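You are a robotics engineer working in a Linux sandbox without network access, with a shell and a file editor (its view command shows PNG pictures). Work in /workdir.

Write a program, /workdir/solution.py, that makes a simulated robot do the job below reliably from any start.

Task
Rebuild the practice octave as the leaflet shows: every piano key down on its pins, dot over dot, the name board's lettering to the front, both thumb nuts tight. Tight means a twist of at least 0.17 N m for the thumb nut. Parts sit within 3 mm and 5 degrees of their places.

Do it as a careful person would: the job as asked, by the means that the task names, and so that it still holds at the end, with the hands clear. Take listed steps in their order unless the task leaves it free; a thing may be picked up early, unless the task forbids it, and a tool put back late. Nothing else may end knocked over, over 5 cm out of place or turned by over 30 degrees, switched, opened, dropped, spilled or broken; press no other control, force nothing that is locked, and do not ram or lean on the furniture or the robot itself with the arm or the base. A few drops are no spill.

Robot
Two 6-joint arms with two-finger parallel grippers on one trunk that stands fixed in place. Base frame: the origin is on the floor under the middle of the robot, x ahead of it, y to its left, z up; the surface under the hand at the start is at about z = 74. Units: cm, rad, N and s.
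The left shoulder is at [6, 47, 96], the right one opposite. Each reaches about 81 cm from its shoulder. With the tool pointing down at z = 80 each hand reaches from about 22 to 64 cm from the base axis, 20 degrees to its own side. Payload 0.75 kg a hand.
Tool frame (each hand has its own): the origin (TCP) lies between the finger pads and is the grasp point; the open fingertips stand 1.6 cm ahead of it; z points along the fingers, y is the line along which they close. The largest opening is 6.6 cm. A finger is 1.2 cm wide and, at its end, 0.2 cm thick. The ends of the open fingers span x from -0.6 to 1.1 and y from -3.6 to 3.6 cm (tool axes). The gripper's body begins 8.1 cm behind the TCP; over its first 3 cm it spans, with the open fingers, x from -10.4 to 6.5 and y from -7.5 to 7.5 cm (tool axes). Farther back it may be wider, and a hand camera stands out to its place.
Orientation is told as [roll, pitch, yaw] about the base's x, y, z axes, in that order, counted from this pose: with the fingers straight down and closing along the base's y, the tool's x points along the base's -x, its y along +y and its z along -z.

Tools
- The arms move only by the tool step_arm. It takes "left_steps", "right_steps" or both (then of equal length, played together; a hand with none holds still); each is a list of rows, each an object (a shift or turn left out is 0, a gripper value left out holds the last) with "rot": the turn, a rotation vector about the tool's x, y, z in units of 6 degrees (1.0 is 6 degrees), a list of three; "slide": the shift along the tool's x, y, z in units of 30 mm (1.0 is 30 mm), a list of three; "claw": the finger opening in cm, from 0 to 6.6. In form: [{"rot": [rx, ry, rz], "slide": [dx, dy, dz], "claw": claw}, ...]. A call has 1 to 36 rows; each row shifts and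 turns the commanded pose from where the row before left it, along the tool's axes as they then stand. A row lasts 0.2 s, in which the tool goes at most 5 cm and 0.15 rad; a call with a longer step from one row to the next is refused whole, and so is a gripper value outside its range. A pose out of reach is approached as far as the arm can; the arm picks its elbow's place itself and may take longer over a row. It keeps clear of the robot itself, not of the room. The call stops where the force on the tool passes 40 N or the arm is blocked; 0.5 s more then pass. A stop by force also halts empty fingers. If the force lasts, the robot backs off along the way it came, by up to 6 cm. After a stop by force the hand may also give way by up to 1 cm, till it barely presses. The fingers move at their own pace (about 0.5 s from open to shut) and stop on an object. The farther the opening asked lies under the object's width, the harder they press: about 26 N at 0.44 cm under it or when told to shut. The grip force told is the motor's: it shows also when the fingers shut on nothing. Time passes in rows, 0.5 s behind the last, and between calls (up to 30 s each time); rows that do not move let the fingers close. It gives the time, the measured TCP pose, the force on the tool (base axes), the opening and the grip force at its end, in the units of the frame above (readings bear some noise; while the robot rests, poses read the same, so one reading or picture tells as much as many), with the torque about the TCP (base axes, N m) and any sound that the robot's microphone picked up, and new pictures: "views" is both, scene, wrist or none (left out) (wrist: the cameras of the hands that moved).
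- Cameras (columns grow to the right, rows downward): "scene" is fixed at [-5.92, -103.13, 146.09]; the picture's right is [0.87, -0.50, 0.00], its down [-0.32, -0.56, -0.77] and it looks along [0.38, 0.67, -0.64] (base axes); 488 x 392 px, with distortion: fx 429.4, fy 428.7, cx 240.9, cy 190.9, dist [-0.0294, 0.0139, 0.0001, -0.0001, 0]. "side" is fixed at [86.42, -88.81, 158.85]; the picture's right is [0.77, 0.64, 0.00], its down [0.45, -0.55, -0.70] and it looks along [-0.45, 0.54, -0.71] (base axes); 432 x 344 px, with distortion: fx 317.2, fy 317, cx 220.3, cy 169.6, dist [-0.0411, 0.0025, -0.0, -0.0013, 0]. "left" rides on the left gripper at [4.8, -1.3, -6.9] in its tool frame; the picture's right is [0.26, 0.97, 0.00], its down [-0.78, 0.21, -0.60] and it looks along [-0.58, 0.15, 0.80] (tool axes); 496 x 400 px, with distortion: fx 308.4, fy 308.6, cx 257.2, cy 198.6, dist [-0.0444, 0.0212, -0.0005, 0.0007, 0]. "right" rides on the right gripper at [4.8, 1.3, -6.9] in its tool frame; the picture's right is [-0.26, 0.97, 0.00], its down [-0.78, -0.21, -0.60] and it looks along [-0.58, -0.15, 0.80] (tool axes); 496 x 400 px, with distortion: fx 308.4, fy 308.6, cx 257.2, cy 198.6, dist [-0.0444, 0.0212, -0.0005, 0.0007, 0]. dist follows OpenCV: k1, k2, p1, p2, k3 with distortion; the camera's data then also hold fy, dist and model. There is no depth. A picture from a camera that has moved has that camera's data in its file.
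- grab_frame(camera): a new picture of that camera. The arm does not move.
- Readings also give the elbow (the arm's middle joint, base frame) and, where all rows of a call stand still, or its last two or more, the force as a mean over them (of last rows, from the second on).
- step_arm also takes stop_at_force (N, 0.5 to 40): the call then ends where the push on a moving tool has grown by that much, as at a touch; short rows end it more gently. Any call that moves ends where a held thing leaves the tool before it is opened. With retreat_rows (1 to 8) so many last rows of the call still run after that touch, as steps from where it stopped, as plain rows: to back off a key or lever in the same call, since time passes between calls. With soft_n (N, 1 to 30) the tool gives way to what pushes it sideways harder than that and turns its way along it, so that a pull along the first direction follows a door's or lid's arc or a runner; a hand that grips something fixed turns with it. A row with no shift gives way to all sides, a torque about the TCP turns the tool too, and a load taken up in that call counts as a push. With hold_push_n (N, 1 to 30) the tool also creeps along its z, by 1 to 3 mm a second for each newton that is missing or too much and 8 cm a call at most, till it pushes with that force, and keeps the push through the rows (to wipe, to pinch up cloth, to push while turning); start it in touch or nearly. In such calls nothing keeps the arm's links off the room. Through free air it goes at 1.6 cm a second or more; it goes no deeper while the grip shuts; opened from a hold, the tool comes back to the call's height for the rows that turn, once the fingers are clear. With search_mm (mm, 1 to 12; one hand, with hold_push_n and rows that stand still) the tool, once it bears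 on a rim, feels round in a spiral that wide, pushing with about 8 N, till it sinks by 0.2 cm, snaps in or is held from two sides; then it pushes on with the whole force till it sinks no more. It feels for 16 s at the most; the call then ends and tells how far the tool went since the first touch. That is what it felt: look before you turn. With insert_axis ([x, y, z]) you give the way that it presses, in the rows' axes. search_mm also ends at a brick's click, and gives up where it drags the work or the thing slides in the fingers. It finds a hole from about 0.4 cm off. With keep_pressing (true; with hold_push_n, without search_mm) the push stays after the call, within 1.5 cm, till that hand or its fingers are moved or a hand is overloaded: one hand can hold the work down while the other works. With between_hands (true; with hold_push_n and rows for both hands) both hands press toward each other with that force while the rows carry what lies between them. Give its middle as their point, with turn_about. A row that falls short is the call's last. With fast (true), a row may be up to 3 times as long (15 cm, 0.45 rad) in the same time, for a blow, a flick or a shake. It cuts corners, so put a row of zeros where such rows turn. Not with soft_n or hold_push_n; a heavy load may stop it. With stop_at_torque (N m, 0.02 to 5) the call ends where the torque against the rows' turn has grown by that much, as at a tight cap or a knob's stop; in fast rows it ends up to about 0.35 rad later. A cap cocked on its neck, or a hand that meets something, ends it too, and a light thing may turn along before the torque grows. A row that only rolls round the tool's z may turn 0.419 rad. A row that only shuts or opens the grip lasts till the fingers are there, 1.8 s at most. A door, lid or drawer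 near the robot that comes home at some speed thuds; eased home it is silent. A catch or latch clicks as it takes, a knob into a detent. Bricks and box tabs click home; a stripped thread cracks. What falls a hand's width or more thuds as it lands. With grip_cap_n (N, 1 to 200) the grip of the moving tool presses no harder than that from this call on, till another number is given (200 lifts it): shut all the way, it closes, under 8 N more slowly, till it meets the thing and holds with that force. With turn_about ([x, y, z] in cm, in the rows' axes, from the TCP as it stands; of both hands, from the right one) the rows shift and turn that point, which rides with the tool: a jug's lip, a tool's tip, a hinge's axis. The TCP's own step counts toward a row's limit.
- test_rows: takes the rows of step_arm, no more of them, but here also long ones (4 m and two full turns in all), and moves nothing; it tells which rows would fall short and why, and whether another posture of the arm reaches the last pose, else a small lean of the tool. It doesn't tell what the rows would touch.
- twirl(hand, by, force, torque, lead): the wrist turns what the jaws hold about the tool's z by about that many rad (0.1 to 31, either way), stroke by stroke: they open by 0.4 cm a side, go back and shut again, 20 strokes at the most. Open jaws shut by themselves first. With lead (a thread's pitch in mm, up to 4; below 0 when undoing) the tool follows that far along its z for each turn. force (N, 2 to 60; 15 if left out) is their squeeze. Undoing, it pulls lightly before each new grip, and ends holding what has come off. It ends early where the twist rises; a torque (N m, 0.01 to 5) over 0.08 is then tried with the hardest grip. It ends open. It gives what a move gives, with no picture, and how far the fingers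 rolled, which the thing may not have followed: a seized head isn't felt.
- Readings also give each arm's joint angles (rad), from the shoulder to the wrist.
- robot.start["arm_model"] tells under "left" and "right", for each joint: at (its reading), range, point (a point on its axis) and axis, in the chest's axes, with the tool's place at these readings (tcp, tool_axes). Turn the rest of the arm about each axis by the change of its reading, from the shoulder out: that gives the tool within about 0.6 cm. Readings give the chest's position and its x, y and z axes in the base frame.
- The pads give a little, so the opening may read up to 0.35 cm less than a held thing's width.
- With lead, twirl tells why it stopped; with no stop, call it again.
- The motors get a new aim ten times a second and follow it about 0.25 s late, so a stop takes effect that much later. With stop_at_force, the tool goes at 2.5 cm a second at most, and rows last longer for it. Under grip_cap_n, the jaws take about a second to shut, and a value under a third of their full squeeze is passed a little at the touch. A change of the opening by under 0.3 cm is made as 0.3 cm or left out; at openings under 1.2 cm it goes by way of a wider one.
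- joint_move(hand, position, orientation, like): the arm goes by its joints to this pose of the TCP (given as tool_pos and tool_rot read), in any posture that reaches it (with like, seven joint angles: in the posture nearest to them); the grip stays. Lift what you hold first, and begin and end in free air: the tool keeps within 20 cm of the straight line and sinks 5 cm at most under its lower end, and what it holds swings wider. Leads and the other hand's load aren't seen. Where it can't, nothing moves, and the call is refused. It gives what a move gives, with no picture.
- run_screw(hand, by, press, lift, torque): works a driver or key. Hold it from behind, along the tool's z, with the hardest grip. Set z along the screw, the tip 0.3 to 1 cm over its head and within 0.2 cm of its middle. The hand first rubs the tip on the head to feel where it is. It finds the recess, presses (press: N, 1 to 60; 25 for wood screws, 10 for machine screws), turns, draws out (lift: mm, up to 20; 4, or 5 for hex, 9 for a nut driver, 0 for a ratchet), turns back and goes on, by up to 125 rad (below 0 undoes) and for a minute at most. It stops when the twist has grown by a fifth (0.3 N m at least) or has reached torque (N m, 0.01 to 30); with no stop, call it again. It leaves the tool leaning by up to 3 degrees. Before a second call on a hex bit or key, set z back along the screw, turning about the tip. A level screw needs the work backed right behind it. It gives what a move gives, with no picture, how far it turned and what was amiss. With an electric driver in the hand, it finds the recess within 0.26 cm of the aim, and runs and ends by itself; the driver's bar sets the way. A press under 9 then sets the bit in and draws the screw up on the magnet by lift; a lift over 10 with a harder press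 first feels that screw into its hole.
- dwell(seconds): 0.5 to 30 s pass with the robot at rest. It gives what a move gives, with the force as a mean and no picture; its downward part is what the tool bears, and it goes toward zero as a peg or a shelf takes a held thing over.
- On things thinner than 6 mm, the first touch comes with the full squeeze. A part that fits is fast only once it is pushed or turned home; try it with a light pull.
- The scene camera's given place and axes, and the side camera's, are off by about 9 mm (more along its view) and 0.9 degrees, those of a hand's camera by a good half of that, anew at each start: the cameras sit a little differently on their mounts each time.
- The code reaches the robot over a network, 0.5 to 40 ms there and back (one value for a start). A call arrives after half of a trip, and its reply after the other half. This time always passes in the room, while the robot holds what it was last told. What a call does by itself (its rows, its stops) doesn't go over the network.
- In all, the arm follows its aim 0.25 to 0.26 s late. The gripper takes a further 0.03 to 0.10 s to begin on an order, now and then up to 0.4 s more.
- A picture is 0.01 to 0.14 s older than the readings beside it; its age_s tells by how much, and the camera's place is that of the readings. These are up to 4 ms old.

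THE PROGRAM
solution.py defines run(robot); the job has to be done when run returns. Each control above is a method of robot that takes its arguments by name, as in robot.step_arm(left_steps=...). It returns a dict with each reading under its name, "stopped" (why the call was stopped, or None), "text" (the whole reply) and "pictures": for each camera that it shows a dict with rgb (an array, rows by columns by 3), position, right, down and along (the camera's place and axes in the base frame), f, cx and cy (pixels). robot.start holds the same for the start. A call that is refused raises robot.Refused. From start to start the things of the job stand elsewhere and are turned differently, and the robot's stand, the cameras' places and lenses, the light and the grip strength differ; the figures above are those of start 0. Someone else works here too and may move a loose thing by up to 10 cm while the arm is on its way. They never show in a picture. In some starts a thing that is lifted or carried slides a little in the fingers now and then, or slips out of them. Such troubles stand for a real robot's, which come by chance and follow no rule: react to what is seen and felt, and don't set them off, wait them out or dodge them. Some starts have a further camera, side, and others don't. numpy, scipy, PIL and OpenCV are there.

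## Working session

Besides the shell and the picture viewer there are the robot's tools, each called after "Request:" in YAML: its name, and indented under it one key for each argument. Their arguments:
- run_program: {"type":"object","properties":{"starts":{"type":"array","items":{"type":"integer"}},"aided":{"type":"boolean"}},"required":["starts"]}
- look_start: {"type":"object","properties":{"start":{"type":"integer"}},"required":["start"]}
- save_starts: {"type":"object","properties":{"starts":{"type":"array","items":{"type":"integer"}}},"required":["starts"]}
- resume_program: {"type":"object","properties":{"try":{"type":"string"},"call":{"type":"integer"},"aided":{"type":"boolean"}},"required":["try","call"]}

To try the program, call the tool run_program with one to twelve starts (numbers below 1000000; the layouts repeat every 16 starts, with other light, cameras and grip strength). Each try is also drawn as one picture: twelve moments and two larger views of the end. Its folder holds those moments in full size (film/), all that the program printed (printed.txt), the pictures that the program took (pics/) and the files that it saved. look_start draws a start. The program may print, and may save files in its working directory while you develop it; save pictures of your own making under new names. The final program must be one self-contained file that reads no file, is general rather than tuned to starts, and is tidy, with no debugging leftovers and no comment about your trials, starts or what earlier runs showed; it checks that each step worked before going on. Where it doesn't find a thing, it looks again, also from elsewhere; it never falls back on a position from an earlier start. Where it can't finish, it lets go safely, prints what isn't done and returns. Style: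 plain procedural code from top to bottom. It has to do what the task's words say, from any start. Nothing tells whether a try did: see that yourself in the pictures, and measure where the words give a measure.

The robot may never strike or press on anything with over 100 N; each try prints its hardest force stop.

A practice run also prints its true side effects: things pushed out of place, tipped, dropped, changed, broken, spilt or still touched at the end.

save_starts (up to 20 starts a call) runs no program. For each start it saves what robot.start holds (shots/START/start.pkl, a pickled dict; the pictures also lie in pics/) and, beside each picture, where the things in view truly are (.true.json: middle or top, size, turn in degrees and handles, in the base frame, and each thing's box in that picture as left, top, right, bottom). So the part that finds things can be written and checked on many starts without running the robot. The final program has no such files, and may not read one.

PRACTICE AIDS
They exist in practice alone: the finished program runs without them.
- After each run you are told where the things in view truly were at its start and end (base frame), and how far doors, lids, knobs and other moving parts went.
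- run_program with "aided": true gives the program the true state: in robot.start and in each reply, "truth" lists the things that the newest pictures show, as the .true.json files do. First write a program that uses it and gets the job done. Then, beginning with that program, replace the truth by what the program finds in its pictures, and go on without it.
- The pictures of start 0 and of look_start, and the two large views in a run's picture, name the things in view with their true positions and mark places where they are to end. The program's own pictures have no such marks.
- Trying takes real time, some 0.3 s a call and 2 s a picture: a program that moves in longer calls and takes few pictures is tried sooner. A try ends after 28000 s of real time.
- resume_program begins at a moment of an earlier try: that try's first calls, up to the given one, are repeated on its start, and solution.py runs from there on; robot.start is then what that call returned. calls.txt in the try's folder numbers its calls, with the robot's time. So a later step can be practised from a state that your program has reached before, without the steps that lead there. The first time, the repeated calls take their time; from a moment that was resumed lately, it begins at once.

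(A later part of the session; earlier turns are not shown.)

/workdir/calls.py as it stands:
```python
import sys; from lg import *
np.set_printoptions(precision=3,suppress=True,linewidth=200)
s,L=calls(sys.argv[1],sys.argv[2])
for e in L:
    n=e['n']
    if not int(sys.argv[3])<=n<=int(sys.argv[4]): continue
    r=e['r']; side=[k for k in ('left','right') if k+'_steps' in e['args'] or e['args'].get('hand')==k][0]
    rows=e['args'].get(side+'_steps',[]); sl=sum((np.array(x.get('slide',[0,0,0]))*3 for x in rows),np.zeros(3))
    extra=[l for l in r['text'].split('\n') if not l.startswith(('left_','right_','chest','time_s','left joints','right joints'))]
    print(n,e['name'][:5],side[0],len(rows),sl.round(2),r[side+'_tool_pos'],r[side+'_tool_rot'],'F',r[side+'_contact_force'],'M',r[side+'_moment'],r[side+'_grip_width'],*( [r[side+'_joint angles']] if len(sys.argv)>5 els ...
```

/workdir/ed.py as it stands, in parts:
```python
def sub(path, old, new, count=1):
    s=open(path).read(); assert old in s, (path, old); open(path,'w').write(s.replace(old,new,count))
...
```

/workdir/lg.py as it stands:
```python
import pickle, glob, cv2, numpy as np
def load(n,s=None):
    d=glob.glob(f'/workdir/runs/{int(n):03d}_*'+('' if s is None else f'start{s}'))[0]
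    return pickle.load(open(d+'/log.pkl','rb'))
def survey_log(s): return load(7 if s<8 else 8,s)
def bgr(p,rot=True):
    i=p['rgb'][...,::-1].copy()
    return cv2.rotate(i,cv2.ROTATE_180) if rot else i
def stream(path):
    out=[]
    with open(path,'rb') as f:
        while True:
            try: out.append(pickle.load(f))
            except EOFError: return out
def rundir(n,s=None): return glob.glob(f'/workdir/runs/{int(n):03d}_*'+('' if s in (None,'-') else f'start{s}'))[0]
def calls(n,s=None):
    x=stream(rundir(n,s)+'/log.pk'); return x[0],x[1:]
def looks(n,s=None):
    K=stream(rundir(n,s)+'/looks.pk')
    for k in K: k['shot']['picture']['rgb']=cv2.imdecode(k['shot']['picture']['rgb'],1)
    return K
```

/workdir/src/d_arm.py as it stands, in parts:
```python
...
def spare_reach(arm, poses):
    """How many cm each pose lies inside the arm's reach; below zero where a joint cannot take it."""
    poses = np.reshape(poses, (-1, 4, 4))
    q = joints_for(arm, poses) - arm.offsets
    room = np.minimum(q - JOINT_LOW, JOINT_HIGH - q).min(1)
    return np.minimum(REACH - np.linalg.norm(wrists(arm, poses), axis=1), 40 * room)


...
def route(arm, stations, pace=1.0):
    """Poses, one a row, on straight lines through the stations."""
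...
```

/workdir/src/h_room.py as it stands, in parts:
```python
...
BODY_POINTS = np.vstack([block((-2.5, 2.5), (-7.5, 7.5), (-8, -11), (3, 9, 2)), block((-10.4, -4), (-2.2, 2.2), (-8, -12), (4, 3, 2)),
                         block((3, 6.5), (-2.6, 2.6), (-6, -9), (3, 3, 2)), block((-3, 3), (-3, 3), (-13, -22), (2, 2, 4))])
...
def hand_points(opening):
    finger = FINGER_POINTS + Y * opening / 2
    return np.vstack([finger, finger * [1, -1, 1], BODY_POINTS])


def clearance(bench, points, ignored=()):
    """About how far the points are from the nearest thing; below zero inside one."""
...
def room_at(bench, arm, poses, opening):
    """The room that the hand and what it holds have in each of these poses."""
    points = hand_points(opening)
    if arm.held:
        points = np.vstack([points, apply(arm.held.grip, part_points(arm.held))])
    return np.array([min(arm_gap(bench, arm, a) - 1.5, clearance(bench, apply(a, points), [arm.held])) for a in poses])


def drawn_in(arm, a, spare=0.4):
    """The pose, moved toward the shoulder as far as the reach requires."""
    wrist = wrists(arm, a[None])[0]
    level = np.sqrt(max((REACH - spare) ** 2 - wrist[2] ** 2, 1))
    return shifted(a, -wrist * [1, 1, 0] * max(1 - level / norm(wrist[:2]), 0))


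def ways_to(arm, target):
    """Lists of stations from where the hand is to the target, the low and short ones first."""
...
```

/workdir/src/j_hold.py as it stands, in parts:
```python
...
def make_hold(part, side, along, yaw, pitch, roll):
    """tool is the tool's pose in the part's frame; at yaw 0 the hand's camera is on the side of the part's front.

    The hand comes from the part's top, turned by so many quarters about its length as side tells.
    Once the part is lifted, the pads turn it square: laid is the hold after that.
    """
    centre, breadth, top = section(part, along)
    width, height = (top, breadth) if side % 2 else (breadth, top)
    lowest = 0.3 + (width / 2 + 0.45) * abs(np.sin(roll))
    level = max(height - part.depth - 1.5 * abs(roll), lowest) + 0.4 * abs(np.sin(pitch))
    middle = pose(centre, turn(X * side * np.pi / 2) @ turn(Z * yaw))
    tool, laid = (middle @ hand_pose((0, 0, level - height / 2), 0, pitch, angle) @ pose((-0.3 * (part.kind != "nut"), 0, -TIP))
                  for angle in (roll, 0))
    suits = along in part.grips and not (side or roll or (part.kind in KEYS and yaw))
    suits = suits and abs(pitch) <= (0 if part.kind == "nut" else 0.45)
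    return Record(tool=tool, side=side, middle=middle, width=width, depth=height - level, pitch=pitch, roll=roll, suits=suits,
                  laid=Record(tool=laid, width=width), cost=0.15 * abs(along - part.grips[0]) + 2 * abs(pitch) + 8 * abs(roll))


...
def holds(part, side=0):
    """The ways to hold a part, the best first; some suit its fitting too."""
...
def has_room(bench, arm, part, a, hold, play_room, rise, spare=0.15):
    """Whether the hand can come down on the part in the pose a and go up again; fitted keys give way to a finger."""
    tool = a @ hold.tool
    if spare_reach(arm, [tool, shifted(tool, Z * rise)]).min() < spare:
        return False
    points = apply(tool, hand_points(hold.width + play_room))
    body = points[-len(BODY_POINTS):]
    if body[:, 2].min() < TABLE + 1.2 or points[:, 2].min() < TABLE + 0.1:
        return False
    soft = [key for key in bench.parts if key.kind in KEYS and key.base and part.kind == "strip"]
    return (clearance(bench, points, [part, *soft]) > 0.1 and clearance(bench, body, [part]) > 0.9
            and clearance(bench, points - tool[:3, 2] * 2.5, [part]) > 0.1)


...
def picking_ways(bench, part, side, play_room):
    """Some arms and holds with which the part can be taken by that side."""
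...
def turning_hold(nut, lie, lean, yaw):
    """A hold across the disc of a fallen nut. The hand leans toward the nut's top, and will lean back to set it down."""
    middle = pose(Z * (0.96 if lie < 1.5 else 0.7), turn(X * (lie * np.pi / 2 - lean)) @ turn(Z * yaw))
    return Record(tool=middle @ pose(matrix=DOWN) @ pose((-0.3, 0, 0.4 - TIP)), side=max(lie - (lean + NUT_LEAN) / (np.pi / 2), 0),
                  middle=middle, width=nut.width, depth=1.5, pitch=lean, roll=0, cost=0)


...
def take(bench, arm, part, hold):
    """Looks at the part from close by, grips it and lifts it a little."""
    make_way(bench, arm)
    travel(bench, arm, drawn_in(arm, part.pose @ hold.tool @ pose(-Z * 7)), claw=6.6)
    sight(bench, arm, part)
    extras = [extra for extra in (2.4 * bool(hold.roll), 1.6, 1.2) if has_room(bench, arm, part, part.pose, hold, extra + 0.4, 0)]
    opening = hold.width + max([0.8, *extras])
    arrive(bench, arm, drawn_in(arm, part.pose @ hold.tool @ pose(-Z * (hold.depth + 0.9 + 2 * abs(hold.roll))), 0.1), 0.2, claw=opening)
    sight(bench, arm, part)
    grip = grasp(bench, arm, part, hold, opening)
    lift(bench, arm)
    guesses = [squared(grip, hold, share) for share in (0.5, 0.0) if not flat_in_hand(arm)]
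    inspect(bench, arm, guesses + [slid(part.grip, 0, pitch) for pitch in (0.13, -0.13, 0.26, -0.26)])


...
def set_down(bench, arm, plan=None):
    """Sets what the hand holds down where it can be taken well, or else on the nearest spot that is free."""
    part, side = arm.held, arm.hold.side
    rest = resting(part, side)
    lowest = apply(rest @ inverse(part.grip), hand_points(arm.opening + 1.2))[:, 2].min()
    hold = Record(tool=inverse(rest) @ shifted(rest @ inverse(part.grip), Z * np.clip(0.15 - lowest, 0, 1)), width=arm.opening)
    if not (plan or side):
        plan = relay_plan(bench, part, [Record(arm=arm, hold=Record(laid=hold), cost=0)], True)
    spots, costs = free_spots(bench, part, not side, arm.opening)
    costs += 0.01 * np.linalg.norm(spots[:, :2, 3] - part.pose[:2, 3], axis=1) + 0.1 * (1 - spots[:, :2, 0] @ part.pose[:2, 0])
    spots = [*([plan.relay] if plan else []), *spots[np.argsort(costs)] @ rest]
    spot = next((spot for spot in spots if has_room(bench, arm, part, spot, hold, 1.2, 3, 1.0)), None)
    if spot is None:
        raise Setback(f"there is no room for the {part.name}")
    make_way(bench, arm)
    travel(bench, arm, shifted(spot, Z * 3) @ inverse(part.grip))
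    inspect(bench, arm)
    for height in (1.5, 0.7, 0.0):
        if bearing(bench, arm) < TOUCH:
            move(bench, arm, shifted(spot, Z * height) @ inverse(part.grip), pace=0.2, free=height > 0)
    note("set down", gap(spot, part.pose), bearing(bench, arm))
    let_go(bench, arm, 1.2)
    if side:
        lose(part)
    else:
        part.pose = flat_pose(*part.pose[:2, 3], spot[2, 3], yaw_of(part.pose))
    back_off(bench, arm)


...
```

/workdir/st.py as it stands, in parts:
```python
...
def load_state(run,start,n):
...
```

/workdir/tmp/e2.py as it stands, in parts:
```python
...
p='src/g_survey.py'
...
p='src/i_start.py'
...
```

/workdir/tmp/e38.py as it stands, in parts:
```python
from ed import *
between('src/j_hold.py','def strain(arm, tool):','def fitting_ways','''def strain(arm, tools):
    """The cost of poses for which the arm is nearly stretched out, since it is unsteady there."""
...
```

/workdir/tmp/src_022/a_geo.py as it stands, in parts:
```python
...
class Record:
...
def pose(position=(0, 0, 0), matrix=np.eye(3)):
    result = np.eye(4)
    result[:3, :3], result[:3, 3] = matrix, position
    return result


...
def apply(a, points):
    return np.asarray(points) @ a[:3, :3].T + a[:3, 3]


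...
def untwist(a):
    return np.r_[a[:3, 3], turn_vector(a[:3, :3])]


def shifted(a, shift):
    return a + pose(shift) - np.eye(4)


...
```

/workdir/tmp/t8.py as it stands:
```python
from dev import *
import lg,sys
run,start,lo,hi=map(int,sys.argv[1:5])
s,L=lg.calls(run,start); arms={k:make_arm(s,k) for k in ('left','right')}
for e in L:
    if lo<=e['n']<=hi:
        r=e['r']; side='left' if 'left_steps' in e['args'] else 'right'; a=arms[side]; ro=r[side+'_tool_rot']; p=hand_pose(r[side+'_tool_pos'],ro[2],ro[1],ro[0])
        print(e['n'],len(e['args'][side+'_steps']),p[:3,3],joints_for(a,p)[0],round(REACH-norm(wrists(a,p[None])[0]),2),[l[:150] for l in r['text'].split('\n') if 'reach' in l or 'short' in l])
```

```bash
cd /workdir; python calls.py 24 81 449 474 | cut -c1-220; python - 24 81 452 473 < tmp/t8.py | cut -c1-200; python lk.py 24 81 "[451,453,459,462,468,470]" 1.1 3
```

```text
449 step_ r 13 [ -4.19 -29.48 -12.99] [30.11, -51.1, 98.74] [0.059, -0.038, 0.169] F [-0.5, -0.6, -2.8] M [0.07, 0.04, 0.0] 6.6
450 step_ l 19 [ -6.66 -35.97  33.32] [63.69, 13.08, 82.25] [-0.693, 0.463, 1.3] F [-2.8, 0.4, -1.1] M [-0.02, 0.16, -0.07] 6.6
451 step_ l 1 [0. 0. 0.] [63.7, 13.08, 82.27] [-0.694, 0.463, 1.3] F [-0.8, 0.6, -0.4] M [0.02, 0.13, -0.06] 6.6
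452 step_ l 4 [ 0.04 -0.31  2.79] [65.41, 11.6, 80.54] [-0.688, 0.459, 1.309] F [-3.0, 1.5, 0.0] M [-0.01, 0.15, -0.01] 3.2
453 step_ l 1 [0. 0. 0.] [65.47, 11.59, 80.62] [-0.694, 0.457, 1.304] F [2.9, -1.8, -1.0] M [0.03, 0.25, -0.13] 3.2
454 step_ l 8 [ 0.04 -0.04  4.18] [68.22, 9.55, 78.69] [-0.705, 0.463, 1.295] F [-4.9, 2.8, 2.0] M [0.08, 0.15, -0.03] 3.2
455 step_ l 5 [-0.39  1.12  0.43] [68.31, 9.5, 78.53] [-0.721, 0.468, 1.299] F [16.5, -5.9, 4.2] M [0.07, 0.0, -0.11] 3.25
456 step_ l 5 [-0.01  0.03 -0.06] [68.26, 9.55, 78.55] [-0.719, 0.466, 1.297] F [-5.6, 4.1, 6.9] M [-0.09, -0.41, 0.11] 3.17
457 step_ l 7 [ 3.12 -4.7  -4.53] [68.01, 9.68, 78.7] [-0.707, 0.468, 1.306] F [-13.3, 6.6, 2.6] M [0.04, 0.07, -0.04] 3.02 stopped in row 1 (left hand): the held thing left the tool; the commanded pose is now the measur
458 step_ l 31 [ 3.5  -4.25 -7.47] [64.57, 12.1, 84.52] [0.742, -0.468, -1.86] F [8.2, -4.2, -1.6] M [0.08, 0.14, -0.11] 6.6
459 step_ l 1 [0. 0. 0.] [64.56, 12.09, 84.51] [0.742, -0.469, -1.86] F [7.4, -3.7, -0.1] M [0.06, 0.15, -0.17] 6.6
460 step_ l 5 [ 1.02 -1.09  3.64] [65.85, 11.16, 80.57] [0.688, -0.464, -1.906] F [-9.5, 4.0, 0.1] M [-0.07, -0.17, 0.12] 3.2
461 step_ l 4 [-0.08  0.06  0.02] [65.95, 11.0, 80.61] [0.697, -0.468, -1.913] F [0.3, -0.3, -2.2] M [-0.07, -0.17, 0.11] 3.2
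462 step_ l 1 [0. 0. 0.] [65.94, 11.0, 80.62] [0.695, -0.468, -1.914] F [-0.8, 0.5, -2.4] M [-0.03, -0.13, 0.14] 3.2
463 step_ l 7 [-0.13  0.1   4.11] [68.35, 8.81, 78.94] [0.717, -0.466, -1.92] F [-7.4, 3.6, 2.6] M [0.09, -0.01, -0.03] 3.2
464 step_ l 5 [ 0.22 -0.86  0.54] [68.3, 8.72, 78.93] [0.719, -0.468, -1.927] F [-6.5, 3.9, 5.5] M [0.01, -0.21, 0.05] 3.27 left hand out of reach, approached as far as the arm can: row 1 (row 1: joint 2 at its end (1 is
465 step_ l 5 [ 0.   -0.02 -0.03] [68.35, 8.7, 78.82] [0.735, -0.472, -1.928] F [17.0, -6.9, 8.9] M [0.05, -0.15, -0.1] 3.35 left hand out of reach, approached as far as the arm can: row 2 (row 2: joint 2 at its end (1 i
466 step_ l 7 [-3.03  4.41 -4.59] [67.7, 9.02, 83.02] [0.717, -0.471, -1.92] F [12.3, -6.3, -0.9] M [0.11, 0.2, -0.08] 3.2
467 step_ l 6 [ 0.54 -4.55 -2.41] [63.05, 10.95, 81.53] [0.782, -0.208, -1.914] F [4.0, -2.9, -1.5] M [0.07, 0.16, 0.0] 6.6
468 step_ l 1 [0. 0. 0.] [63.05, 10.95, 81.53] [0.782, -0.208, -1.914] F [4.9, -3.6, -0.9] M [0.09, 0.15, 0.0] 6.6
469 step_ l 4 [0.11 0.67 2.19] [64.95, 10.39, 80.17] [0.784, -0.218, -1.932] F [-9.7, 6.3, 0.1] M [-0.07, -0.18, 0.0] 3.2
470 step_ l 1 [0. 0. 0.] [64.96, 10.34, 80.25] [0.785, -0.218, -1.932] F [-4.9, 3.5, -1.5] M [-0.06, -0.13, -0.01] 3.2
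471 step_ l 8 [-0.29  0.36  4.54] [68.24, 7.97, 78.4] [0.815, -0.218, -1.946] F [7.5, -3.7, 1.9] M [0.09, 0.07, 0.02] 3.3
472 step_ l 5 [ 0.29 -0.96  0.24] [68.24, 7.99, 78.35] [0.82, -0.216, -1.951] F [12.9, -7.6, 5.4] M [0.13, -0.06, -0.02] 3.35
473 step_ l 5 [ 0.01 -0.03 -0.06] [68.21, 8.0, 78.35] [0.824, -0.216, -1.948] F [15.1, -9.3, 5.1] M [-0.02, -0.19, 0.03] 3.35
474 step_ l 7 [-1.62  5.28 -4.44] [67.8, 8.1, 82.96] [0.806, -0.215, -1.943] F [-1.1, 1.2, -2.2] M [-0.11, -0.13, -0.01] 3.2
452 4 [65.41 11.6  80.54] [-0.481  0.981  1.049 -0.56   0.378 -1.511] 5.26 []
453 1 [65.47 11.59 80.62] [-0.48   0.981  1.049 -0.564  0.375 -1.503] 5.26 []
454 8 [68.22  9.55 78.69] [-0.488  1.177  0.721 -0.439  0.48  -1.646] 1.91 []
455 5 [68.31  9.5  78.53] [-0.49   1.177  0.736 -0.448  0.449 -1.642] 2.03 []
456 5 [68.26  9.55 78.55] [-0.489  1.174  0.74  -0.449  0.451 -1.637] 2.06 []
457 7 [68.01  9.68 78.7 ] [-0.489  1.159  0.761 -0.448  0.454 -1.645] 2.24 []
458 31 [64.57 12.1  84.52] [-0.479  0.861  1.171 -0.642  0.339  1.721] 6.88 []
459 1 [64.56 12.09 84.51] [-0.479  0.861  1.171 -0.645  0.339  1.723] 6.89 []
460 5 [65.85 11.16 80.57] [-0.465  1.019  0.972 -0.633  0.457  1.747] 4.34 []
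461 4 [65.95 11.   80.61] [-0.465  1.023  0.967 -0.649  0.453  1.763] 4.28 []
462 1 [65.94 11.   80.62] [-0.465  1.024  0.965 -0.648  0.457  1.763] 4.25 []
463 7 [68.35  8.81 78.94] [-0.481  1.217  0.637 -0.504  0.543  1.595] 1.31 []
464 5 [68.3   8.72 78.93] [-0.481  1.218  0.637 -0.515  0.544  1.608] 1.3 ['left hand out of reach, approached as far as the arm can: row 1 (row 1: joint 2 at its end (1 is at the shoulder); short by 
465 5 [68.35  8.7  78.82] [-0.482  1.212  0.659 -0.537  0.513  1.629] 1.46 ['left hand out of reach, approached as far as the arm can: row 2 (row 2: joint 2 at its end (1 is at the shoulder); short by
466 7 [67.7   9.02 83.02] [-0.482  1.095  0.744 -0.498  0.555  1.583] 2.1 []
467 6 [63.05 10.95 81.53] [-0.568  0.887  1.203  0.057  0.248  1.211] 7.35 []
468 1 [63.05 10.95 81.53] [-0.568  0.887  1.203  0.057  0.248  1.211] 7.35 []
469 4 [64.95 10.39 80.17] [-0.551  0.981  1.065 -0.061  0.289  1.342] 5.46 []
470 1 [64.96 10.34 80.25] [-0.552  0.98   1.063 -0.058  0.29   1.338] 5.44 []
471 8 [68.24  7.97 78.4 ] [-0.556  1.201  0.69  -0.038  0.413  1.323] 1.68 []
472 5 [68.24  7.99 78.35] [-0.555  1.199  0.698 -0.042  0.403  1.333] 1.74 []
473 5 [68.21  8.   78.35] [-0.557  1.195  0.708 -0.032  0.393  1.321] 1.82 []
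```

View /workdir/tmp/a.png

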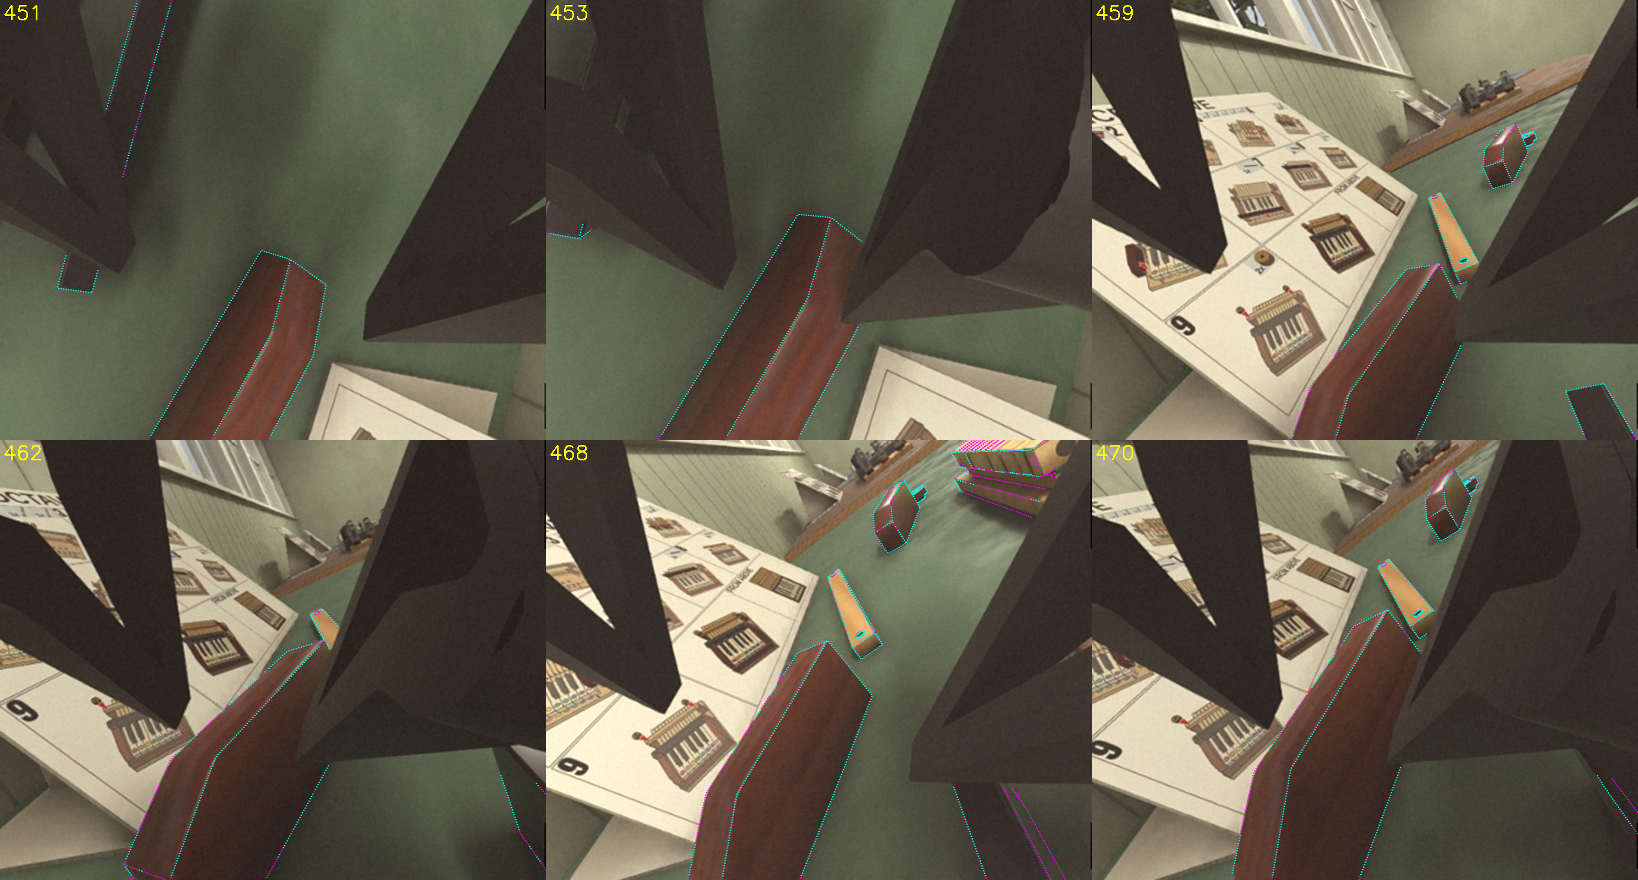

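```bash
cd /workdir; python - <<'EOF'
from ed import *
sub('src/j_hold.py','if has_room(bench, arm, part, part.pose, hold, extra + 0.4, 0)]','if has_room(bench, arm, part, part.pose, hold, extra + 0.4, 0, -9)]')
EOF
cat > tmp/t12.py <<'EOF'
from st import *
b=load_state(24,81,490); part=b.parts[13]; arm=b.arms[0]
print(arm.side,untwist(arm.pose),[ (p.name,untwist(p.pose)[[0,1,5]].round(1)) for p in b.parts[13:17]])
for pick in sorted(picking_ways(b,part,0,.9),key=lambda p:p.cost)[:12]:
    h=pick.hold; target=drawn_in(arm,part.pose@h.tool@pose(-Z*7)); ends=np.array([arm.pose,target]); at=room_at(b,arm,ends,6.6)
    res=[]
    for st in list(ways_to(arm,target))[:7]:
        path=route(arm,[arm.pose,*st],.5); res.append((round(spare_reach(arm,path).min(),1),round(room_at(b,arm,path,6.6).min(),1)))
    print(round(pick.cost,1),h.pitch,h.roll,round(h.tool[0,3],1),spare_reach(arm,[part.pose@h.tool,target]).round(1),at.round(1),[e for e in (2.4,1.6,1.2) if has_room(b,arm,part,part.pose,h,e+.4,0,-9)],np.array(res).T.tolist())
EOF
python - < tmp/t12.py
```

```text
right [ 29.898 -51.896  98.819  -0.314   3.116  -0.005] [('cheek block', array([67.9,  5.7, -2. ])), ('cheek block', array([ 58.2, -29.1,  -1.9])), ('front strip', array([55.9, 16.9, -1.6])), ('name board', array([36. ,  3.1, -3.1]))]
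14.5 0.3 -0.8 -2.1 [-21.2  -2.5] [ 3.  -3.9] [] [[-2.5, -2.5, -2.5, -2.5, -2.5, -2.5, -2.5], [-3.9, -3.9, -3.9, -3.9, -3.9, -3.9, -3.9]]
14.7 -0.3 0.8 -1.5 [-20.6  -2.4] [ 3.  -3.7] [] [[-2.4, -2.4, -2.4, -2.4, -2.4, -2.4, -2.4], [-3.7, -3.8, -3.7, -3.7, -3.7, -3.7, -3.7]]
14.9 -0.45 0.8 -1.7 [-22.7  -3.1] [ 3.  -4.7] [] [[-3.1, -3.1, -3.1, -3.1, -3.1, -3.1, -3.1], [-4.7, -4.7, -4.7, -4.7, -4.7, -4.7, -4.7]]
```

```bash
cd /workdir; sed -i 's/arm=b.arms\[0\]/arm=b.arms[1]/' tmp/t12.py; python - < tmp/t12.py; sed -i 's/,490)/,448)/' tmp/t12.py; python - < tmp/t12.py
```

```text
left [34.503  3.257 82.467 -3.132  0.008 -0.228] [('cheek block', array([67.9,  5.7, -2. ])), ('cheek block', array([ 58.2, -29.1,  -1.9])), ('front strip', array([55.9, 16.9, -1.6])), ('name board', array([36. ,  3.1, -3.1]))]
14.5 0.3 -0.8 -2.1 [-0.4 -0.8] [2.8 3. ] [2.4, 1.6, 1.2] [[-0.8, -0.8, -0.8, -0.8, -0.8, -0.8, -0.8], [2.2, 3.0, 3.0, 3.0, 3.0, 3.0, 3.0]]
14.7 -0.3 0.8 -1.5 [-0.5 -0.8] [2.8 3. ] [2.4, 1.6, 1.2] [[-0.8, -0.8, -0.8, -0.8, -0.8, -0.8, -0.8], [2.4, 3.0, 3.0, 3.0, 3.0, 3.0, 3.0]]
14.9 -0.45 0.8 -1.7 [-0.5  1.1] [2.8 3. ] [2.4, 1.6, 1.2] [[0.7, 1.1, 1.1, 1.1, 1.1, 1.1, 1.1], [2.1, 3.0, 3.0, 3.0, 3.0, 3.0, 3.0]]
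left [29.955 52.159 99.038  0.311  3.118  0.002] [('cheek block', array([67.4,  6.3, -1.9])), ('cheek block', array([ 58.2, -29.1,  -1.9])), ('front strip', array([55.9, 16.8, -1.6])), ('name board', array([59.6, 20.6,  1.6]))]
9.5 0.45 -0.7 -2.3 [0.5 3.6] [3.  1.7] [1.2] [[3.6, 3.6, 3.6, 3.6, 3.6, 3.6, 3.6], [1.7, 1.7, 1.7, 1.7, 1.7, 1.7, 1.7]]
9.7 -0.45 0.7 -1.8 [0.5 3.6] [3.  1.7] [1.2] [[3.6, 3.6, 3.6, 3.6, 3.6, 3.6, 3.6], [1.7, 1.7, 1.7, 1.7, 1.7, 1.7, 1.7]]
10.2 -0.6 0.7 -2.0 [0.4 5.4] [3.  1.4] [] [[5.4, 5.4, 5.4, 5.4, 5.4, 5.4, 5.2], [1.4, 1.4, 1.4, 1.4, 1.4, 1.4, 1.4]]
11.6 0.3 -0.7 -2.2 [0.  4.5] [3.  1.9] [1.2] [[4.5, 4.5, 4.5, 4.5, 4.5, 4.5, 3.6], [1.9, 1.9, 1.9, 1.9, 1.9, 1.9, 1.9]]
12.7 -0.3 0.7 -1.6 [-0.2  4.8] [3.  1.9] [1.2] [[4.8, 4.8, 4.8, 4.8, 4.8, 4.8, 3.5], [1.9, 1.9, 1.9, 1.9, 1.9, 1.9, 1.9]]
13.1 0.45 -0.7 -0.8 [-0.3  3.3] [3.  1.7] [] [[3.3, 3.3, 3.3, 3.3, 3.3, 3.3, 3.3], [1.7, 1.7, 1.7, 1.7, 1.7, 1.7, 1.7]]
13.2 -0.6 0.7 -0.5 [-0.2  4.7] [3.  1.4] [] [[4.7, 4.7, 4.7, 4.7, 4.7, 4.7, 4.7], [1.4, 1.4, 1.4, 1.4, 1.4, 1.4, 1.4]]
13.6 -0.45 0.7 -0.3 [-0.4  3.4] [3.  1.7] [] [[3.4, 3.4, 3.4, 3.4, 3.4, 3.4, 3.4], [1.7, 1.7, 1.7, 1.7, 1.7, 1.7, 1.7]]
```

```bash
cd /workdir; cat > tmp/e40.py <<'EOF'
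from ed import *
J='src/j_hold.py'
sub(J,'''    Once the part is lifted, the pads turn it square: laid is the hold after that.
''','''    The open fingers need a span to pass the part. Once it is lifted, the pads turn it square: laid is the hold after that.
''')
sub(J,'''    return Record(tool=tool, side=side, middle=middle, width=width, depth=height - level, pitch=pitch, roll=roll, suits=suits,
                  laid=Record(tool=laid, width=width), cost=0.15 * abs(along - part.grips[0]) + 2 * abs(pitch) + 8 * abs(roll))''',
'''    return Record(tool=tool, side=side, middle=middle, width=width, depth=height - level, pitch=pitch, roll=roll, suits=suits,
                  span=width * np.cos(roll) + 2 * (height - level) * abs(np.sin(roll)), laid=Record(tool=laid, span=width),
                  cost=0.15 * abs(along - part.grips[0]) + 2 * abs(pitch) + 8 * abs(roll))''')
sub(J,'hand_points(hold.width + play_room))','hand_points(hold.span + play_room))')
sub(J,'middle=middle, width=nut.width, depth=1.5,','middle=middle, width=nut.width, span=nut.width, depth=1.5,')
sub(J,'''    extras = [extra for extra in (2.4 * bool(hold.roll), 1.6, 1.2) if has_room(bench, arm, part, part.pose, hold, extra + 0.4, 0, -9)]
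    opening = hold.width + max([0.8, *extras])
''','''    opening = hold.span + next((extra for extra in (1.6, 1.2) if has_room(bench, arm, part, part.pose, hold, extra + 0.4, 0, -9)), 0.8)
''')
sub(J,'0, 1)), width=arm.opening)','0, 1)), span=arm.opening)')
EOF
python - < tmp/e40.py; grep -n "hold.width\|\.span" src/*.py | cut -c1-170; cat t_far.py; cat > tmp/t13.py <<'EOF'
from st import *
b=load_state(24,81,448); part=b.parts[13]; arm=b.arms[1]
rows=[]
for h in holds(part):
    tool=part.pose@h.tool; sp=spare_reach(arm,[tool,shifted(tool,Z)]).min()
    if sp>-.5:
        pts=apply(tool,hand_points(h.span+.9)); body=pts[-len(BODY_POINTS):]
        def cl(p):
            out={}
            for t in b.things:
                if t is part or t.pose is None: continue
                b2=Record(things=[t],backdrop=b.backdrop*0+9); c=clearance(b2,p)
                if c<1.2: out[t.name]=round(c,1)
            c=clearance(Record(things=[],backdrop=b.backdrop),p)
            if c<1.2: out['leaf']=round(c,1)
            return out
        rows.append((-sp,f'{sp:.1f} pitch {h.pitch} roll {h.roll} along {h.middle[0,3]} span {h.span:.1f} zmin {pts[:,2].min()-74:.1f} {body[:,2].min()-74:.1f} {cl(pts)} {cl(body)} {cl(pts-tool[:3,2]*2.5)}'))
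for r in sorted(rows)[:30]: print(r[1])
EOF
python - < tmp/t13.py
```

```text
src/j_hold.py:40:    return sorted((hold for hold in found if hold.depth > 0.35 + hold.width / 2 * abs(np.sin(hold.roll))), key=lambda hold: hold.cost)
src/j_hold.py:48:    points = apply(tool, hand_points(hold.span + play_room))
src/j_hold.py:195:    if not hold.width - 0.45 < arm.opening < hold.width + 0.3 + abs(hold.roll):
src/j_hold.py:216:    opening = hold.span + next((extra for extra in (1.6, 1.2) if has_room(bench, arm, part, part.pose, hold, extra + 0.4, 0, -9)), 0.8)
src/j_hold.py:231:    for back, opening in ((6, 6.6), (hold.depth + 1.2, hold.width + 2)):
src/j_hold.py:247:    return arm.opening < arm.hold.width + 0.05
# far parts with random joint offsets: python t_far.py "layouts" n
from st import *
import dev, lg, re
for f in ('make_way','travel','sight','arrive','move'): setattr(dev,f,lambda *a,**k:None)
dev.lose=lambda p:None
N=[]
dev.note=lambda *a: N.append(a)
LAY=pickle.load(open('tmp/layouts.pkl','rb')); rng=np.random.default_rng(0)
SH={0:(1.5,0),1:(-2,-1),2:(-2,-1),3:(-1,-2),4:(-1.5,1),5:(-2.5,-1),6:(-2,-1),7:(-2.5,-1),8:(-1.5,-2),9:(-2.5,-1),10:(-1.5,-2),11:(0,0),12:(1.5,0),13:(-3,2),14:(-3.5,0),15:(2,0)}
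for L in eval(sys.argv[1]):
    run,st=(19,32+L) if L<8 else (22,64+L)
    cps=sorted(int(re.search(r'state_(\d+)',f).group(1)) for f in glob.glob(lg.rundir(run,st)+'/state_*'))
    old=pickle.load(open(f'{lg.rundir(run,st)}/state_{[c for c in cps if c][0]}.pkl','rb'))
    bench=load_state(22,72,38); bench.backdrop=old['backdrop'].astype(float)
    for off,far in ((0,0),(-.01,.4)):
        for a in bench.arms: a.trim=np.eye(4); a.offsets=np.eye(6)[1]*off
        f,poses=LAY[L]; bench.frame.pose=bench.home=shifted(f,(*SH[L],0)); out=[]
        for p,a in zip(bench.parts,poses): p.pose=shifted(a,X*far); p.base=None
        for k,p in enumerate(bench.parts):
            if k>=13:
                pl=None
                for _ in range(3):
                    pl=make_plan(bench,p)
                    if pl: break
                    ok=draw_near(bench,p); out.append(f"draw{N[-1][3][:2].round(1)}{N[-1][4].round(1)}{ok}")
                    if not ok: break
                if pl is None: out.append(f'{p.kind[:2]}:NONE')
                else:
                    sp=spare_reach(pl.arm,p.pose@pl.hold.tool)[0]
                    if sp<1.5 or abs(pl.hold.roll)>.4: out.append(f"{p.kind[:2]}:{pl.arm.side[0]} r{pl.hold.roll} p{pl.hold.pitch} s{sp:.1f}")
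            p.pose=bench.frame.pose@p.place; p.base=bench.frame
        print(L,off,' | '.join(out),flush=True)
1.8 pitch 0.3 roll -0.8 along -1.5 span 4.7 zmin 0.1 2.7 {'front strip': np.float64(0.7), 'name board': np.float64(-0.3)} {'front strip': np.float64(0.7), 'name board': np.float64(1.0)} {'name board': np.float64(-0.3)}
1.6 pitch -0.3 roll 0.8 along -1.5 span 4.7 zmin 0.1 2.9 {'front strip': np.float64(0.7), 'name board': np.float64(-0.4)} {'front strip': np.float64(0.7), 'name board': np.float64(1.2)} {'name board': np.float64(-0.3)}
1.2 pitch -0.1 roll 0.9 along -1.5 span 5.2 zmin -0.5 1.9 {'front strip': np.float64(-0.0), 'name board': np.float64(-0.4)} {'front strip': np.float64(-0.0), 'name board': np.float64(1.1)} {'front strip': np.float64(0.8), 'name board': np.float64(-0.4)}
1.1 pitch -0.75 roll 0.8 along -1.5 span 4.5 zmin 0.6 0.7 {'front strip': np.float64(0.6), 'name board': np.float64(-0.5)} {'front strip': np.float64(0.6), 'name board': np.float64(0.5)} {'front strip': np.float64(1.0), 'name board': np.float64(-0.4)}
1.1 pitch -0.6 roll 0.8 along -1.5 span 4.6 zmin 0.4 1.7 {'front strip': np.float64(0.6), 'name board': np.float64(-0.5)} {'front strip': np.float64(0.6), 'name board': np.float64(0.9)} {'name board': np.float64(-0.2)}
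1.1 pitch -0.75 roll 0.9 along -1.5 span 4.8 zmin -0.0 0.0 {'front strip': np.float64(0.3), 'name board': np.float64(-0.3)} {'front strip': np.float64(0.3), 'name board': np.float64(-0.2)} {'front strip': np.float64(0.2), 'name board': np.float64(-0.5)}
1.0 pitch -0.2 roll 0.8 along -1.5 span 4.8 zmin 0.0 3.1 {'front strip': np.float64(0.9), 'name board': np.float64(-0.4)} {'front strip': np.float64(0.9)} {'name board': np.float64(-0.3)}
1.0 pitch 0.15 roll -0.9 along 0.0 span 5.1 zmin -0.5 1.8 {'front strip': np.float64(-0.1), 'name board': np.float64(-0.5)} {'front strip': np.float64(-0.1)} {'front strip': np.float64(0.7), 'name board': np.float64(-0.4)}
0.9 pitch 0.15 roll -0.8 along -1.5 span 4.8 zmin 0.0 3.1 {'front strip': np.float64(0.9), 'name board': np.float64(-0.3)} {'front strip': np.float64(0.9), 'name board': np.float64(1.1)} {'name board': np.float64(-0.2)}
0.9 pitch 0.3 roll -0.8 along 0.0 span 4.7 zmin 0.1 2.7 {'front strip': np.float64(0.5), 'name board': np.float64(-0.4)} {'front strip': np.float64(0.5)} {'name board': np.float64(-0.4)}
0.8 pitch 0 roll -0.9 along -1.5 span 5.2 zmin -0.5 2.1 {'front strip': np.float64(-0.1), 'name board': np.float64(-0.4)} {'front strip': np.float64(-0.1)} {'front strip': np.float64(0.8), 'name board': np.float64(-0.5)}
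0.7 pitch -0.3 roll 0.8 along 0.0 span 4.7 zmin 0.1 2.9 {'front strip': np.float64(0.7), 'name board': np.float64(-0.2)} {'front strip': np.float64(0.7)} {'name board': np.float64(-0.2)}
0.7 pitch -0.6 roll 0.8 along 0.0 span 4.6 zmin 0.4 1.7 {'front strip': np.float64(0.2), 'name board': np.float64(-0.2)} {'front strip': np.float64(0.2), 'name board': np.float64(0.4)} {'name board': np.float64(-0.3)}
0.7 pitch -0.9 roll 0.9 along -1.5 span 4.7 zmin -0.9 -0.9 {'front strip': np.float64(0.2), 'name board': np.float64(-0.4)} {'front strip': np.float64(0.2), 'name board': np.float64(-0.4)} {'front strip': np.float64(0.2), 'name board': np.float64(-0.5)}
0.7 pitch -0.75 roll 0.8 along 0.0 span 4.5 zmin 0.6 0.7 {'front strip': np.float64(0.2), 'name board': np.float64(-0.2)} {'front strip': np.float64(0.2), 'name board': np.float64(0.0)} {'front strip': np.float64(1.0), 'name board': np.float64(-0.4)}
0.6 pitch -0.45 roll 0.8 along 0.0 span 4.6 zmin 0.2 2.6 {'front strip': np.float64(0.4), 'name board': np.float64(-0.2)} {'front strip': np.float64(0.4), 'name board': np.float64(1.0)} {'name board': np.float64(-0.2)}
0.5 pitch 0.45 roll -0.7 along -1.5 span 4.3 zmin 0.7 3.2 {'name board': np.float64(-0.3)} {} {'name board': np.float64(0.3)}
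0.5 pitch -0.45 roll 0.7 along -1.5 span 4.3 zmin 0.7 3.5 {'name board': np.float64(-0.3)} {} {'name board': np.float64(0.5)}
0.4 pitch -0.6 roll 0.7 along -1.5 span 4.2 zmin 0.8 2.5 {'front strip': np.float64(1.2), 'name board': np.float64(-0.3)} {'front strip': np.float64(1.2), 'name board': np.float64(1.0)} {'name board': np.float64(0.2)}
0.4 pitch 0.45 roll -0.8 along 0.0 span 4.6 zmin 0.2 2.3 {'front strip': np.float64(0.3), 'name board': np.float64(-0.5)} {'front strip': np.float64(0.3)} {'name board': np.float64(-0.4)}
0.3 pitch 0 roll 0.9 along -1.5 span 5.2 zmin -0.5 2.1 {'front strip': np.float64(-0.1), 'name board': np.float64(-0.4)} {'front strip': np.float64(-0.1)} {'front strip': np.float64(0.7), 'name board': np.float64(-0.5)}
0.3 pitch -0.45 roll 0.8 along -1.5 span 4.6 zmin 0.2 2.6 {'front strip': np.float64(0.6), 'name board': np.float64(-0.4)} {'front strip': np.float64(0.6), 'name board': np.float64(1.1)} {'name board': np.float64(-0.3)}
0.3 pitch -0.6 roll 0.8 along 2.0 span 4.6 zmin 0.4 1.7 {'front strip': np.float64(0.0), 'name board': np.float64(0.0)} {'front strip': np.float64(0.0), 'name board': np.float64(0.0)} {'name board': np.float64(0.0)}
0.3 pitch -0.9 roll 0.9 along 0.0 span 4.7 zmin -0.9 -0.9 {'front strip': np.float64(-0.2), 'name board': np.float64(-0.3)} {'front strip': np.float64(-0.2), 'name board': np.float64(-0.3)} {'front strip': np.float64(-0.1), 'name board': np.float64(-0.4)}
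0.2 pitch 0.45 roll -0.8 along 2.0 span 4.6 zmin 0.2 2.3 {'front strip': np.float64(0.1), 'name board': np.float64(0.1)} {'front strip': np.float64(0.1), 'name board': np.float64(0.7)} {'name board': np.float64(0.1)}
0.2 pitch -0.1 roll 0.9 along 0.0 span 5.2 zmin -0.5 1.9 {'front strip': np.float64(-0.0), 'name board': np.float64(-0.1)} {'front strip': np.float64(-0.0), 'name board': np.float64(1.0)} {'front strip': np.float64(0.7), 'name board': np.float64(-0.4)}
0.2 pitch 0.45 roll -0.8 along -1.5 span 4.6 zmin 0.2 2.3 {'front strip': np.float64(0.8), 'name board': np.float64(-0.4)} {'front strip': np.float64(0.8), 'name board': np.float64(0.9)} {'name board': np.float64(-0.3)}
0.1 pitch -0.45 roll 0.8 along 2.0 span 4.6 zmin 0.2 2.6 {'front strip': np.float64(0.4), 'name board': np.float64(0.3)} {'front strip': np.float64(0.4), 'name board': np.float64(0.9)} {'name board': np.float64(0.4)}
0.1 pitch -0.1 roll 0.8 along -1.5 span 4.8 zmin -0.0 3.3 {'front strip': np.float64(1.1), 'name board': np.float64(-0.5)} {'front strip': np.float64(1.1)} {'name board': np.float64(-0.2)}
0.1 pitch -0.2 roll 0.9 along 0.0 span 5.1 zmin -0.4 1.8 {'front strip': np.float64(0.0), 'name board': np.float64(-0.1)} {'front strip': np.float64(0.0), 'name board': np.float64(0.8)} {'front strip': np.float64(0.8), 'name board': np.float64(-0.4)}
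```

```bash
cd /workdir; for f in runs/0{18,19,21,22,24}_start*/notes.txt; do grep -A9 -E "== cheek block (left|right) [0-9.]+ -?[0-9.]+ -?0\.[4-9]" $f | grep -E "==|gripped|SETB|set down|inspect" | head -5 | sed -E "s/ t=[0-9]+//; s/ +/ /g; s#^#$(echo $f | cut -d/ -f2) #" | cut -c1-150; done | head -70
```

```text
019_start37 [498] == cheek block right 6.17 0 0.6 True
019_start37 [508] gripped 2.64 [ 0.265 0.184 1.34 0.011 -0.013 -0.002]
019_start37 [510] inspect 0.41 0.13 113.0 0.0 0.0 [ 0.125 -1.127 0.18 -0.308 -0. 0.002] [-0.052 -0.008 -0.001 0. -0.001 0.001]
019_start37 [510] SETBACK there is no free way for the hand
019_start37 [513] inspect 0.41 0.22 114.0 0.35 102.0 [ 0.043 -0.003 0.008 -0. 0.013 0.002] [-0.048 -0.025 -0.007 -0. -0. 0.002]
022_start78 [490] == cheek block right 7.58 -0.1 -0.7 True
022_start78 [499] gripped 2.35 [ 0.114 0.06 0.405 0.002 -0.005 0.003]
022_start78 [501] inspect 0.49 0.45 150.0 0.0 0.0 [ 0.002 -0.008 0.188 0.003 -0.023 -0.01 ] [0. 0. 0. 0. 0. 0.]
022_start78 [503] inspect 0.53 0.28 135.0 0.49 199.0 [-0.052 -0.004 0.044 0.002 0.011 -0.004] [-0.065 0. 0.206 -0.003 0.001 0.008]
022_start78 [506] set down [ 0.01 -0.024 -0.004 0.001 -0. -0.003] -2.4
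024_start81 [448] == cheek block left 10.86 0.45 -0.7 True
024_start81 [456] SETBACK the hand met something
024_start81 [457] == cheek block left 13.74 -0.45 0.7 True
024_start81 [465] SETBACK the hand met something
024_start81 [466] == cheek block left 15.8 -0.2 0.8 True
024_start85 [441] == cheek block right 6.17 0 0.6 True
024_start85 [447] gripped 2.35 [ 0.024 0.057 0.251 0.001 -0.002 0.002]
024_start85 [449] inspect 0.53 0.14 131.0 0.0 0.0 [-0.111 0.042 0.365 -0.007 -0.001 -0.002] [-0.053 -0.029 0.019 0.001 -0.001 0.001]
024_start85 [451] inspect 0.53 0.53 131.0 0.34 196.0 [ 0.039 0.027 0.03 -0.005 -0.005 0.002] [-0.042 0.095 0.086 -0.001 0.007 -0.005]
024_start85 [454] set down [-0.028 0.062 0.187 0.003 0.001 -0. ] -1.6
024_start86 [456] == cheek block right 4.97 0 -0.45 True
024_start86 [462] gripped 2.35 [-0.037 0.093 0.012 0.004 0.002 0.003]
024_start86 [464] inspect 0.46 0.46 168.0 0.0 0.0 [ 0.103 -0.014 0.339 0.01 -0.019 0.004] [ 0.029 -0.026 -0.013 -0. 0.002 -0.001]
024_start86 [466] inspect 0.4 0.27 167.0 0.4 103.0 [-0.004 -0.01 0.007 0.005 0.003 0. ] [ 0.024 -0.07 -0.035 0.001 0.001 -0.001]
024_start86 [469] set down [-0.118 0.019 -0.061 -0.001 0.003 -0.002] -1.1
```

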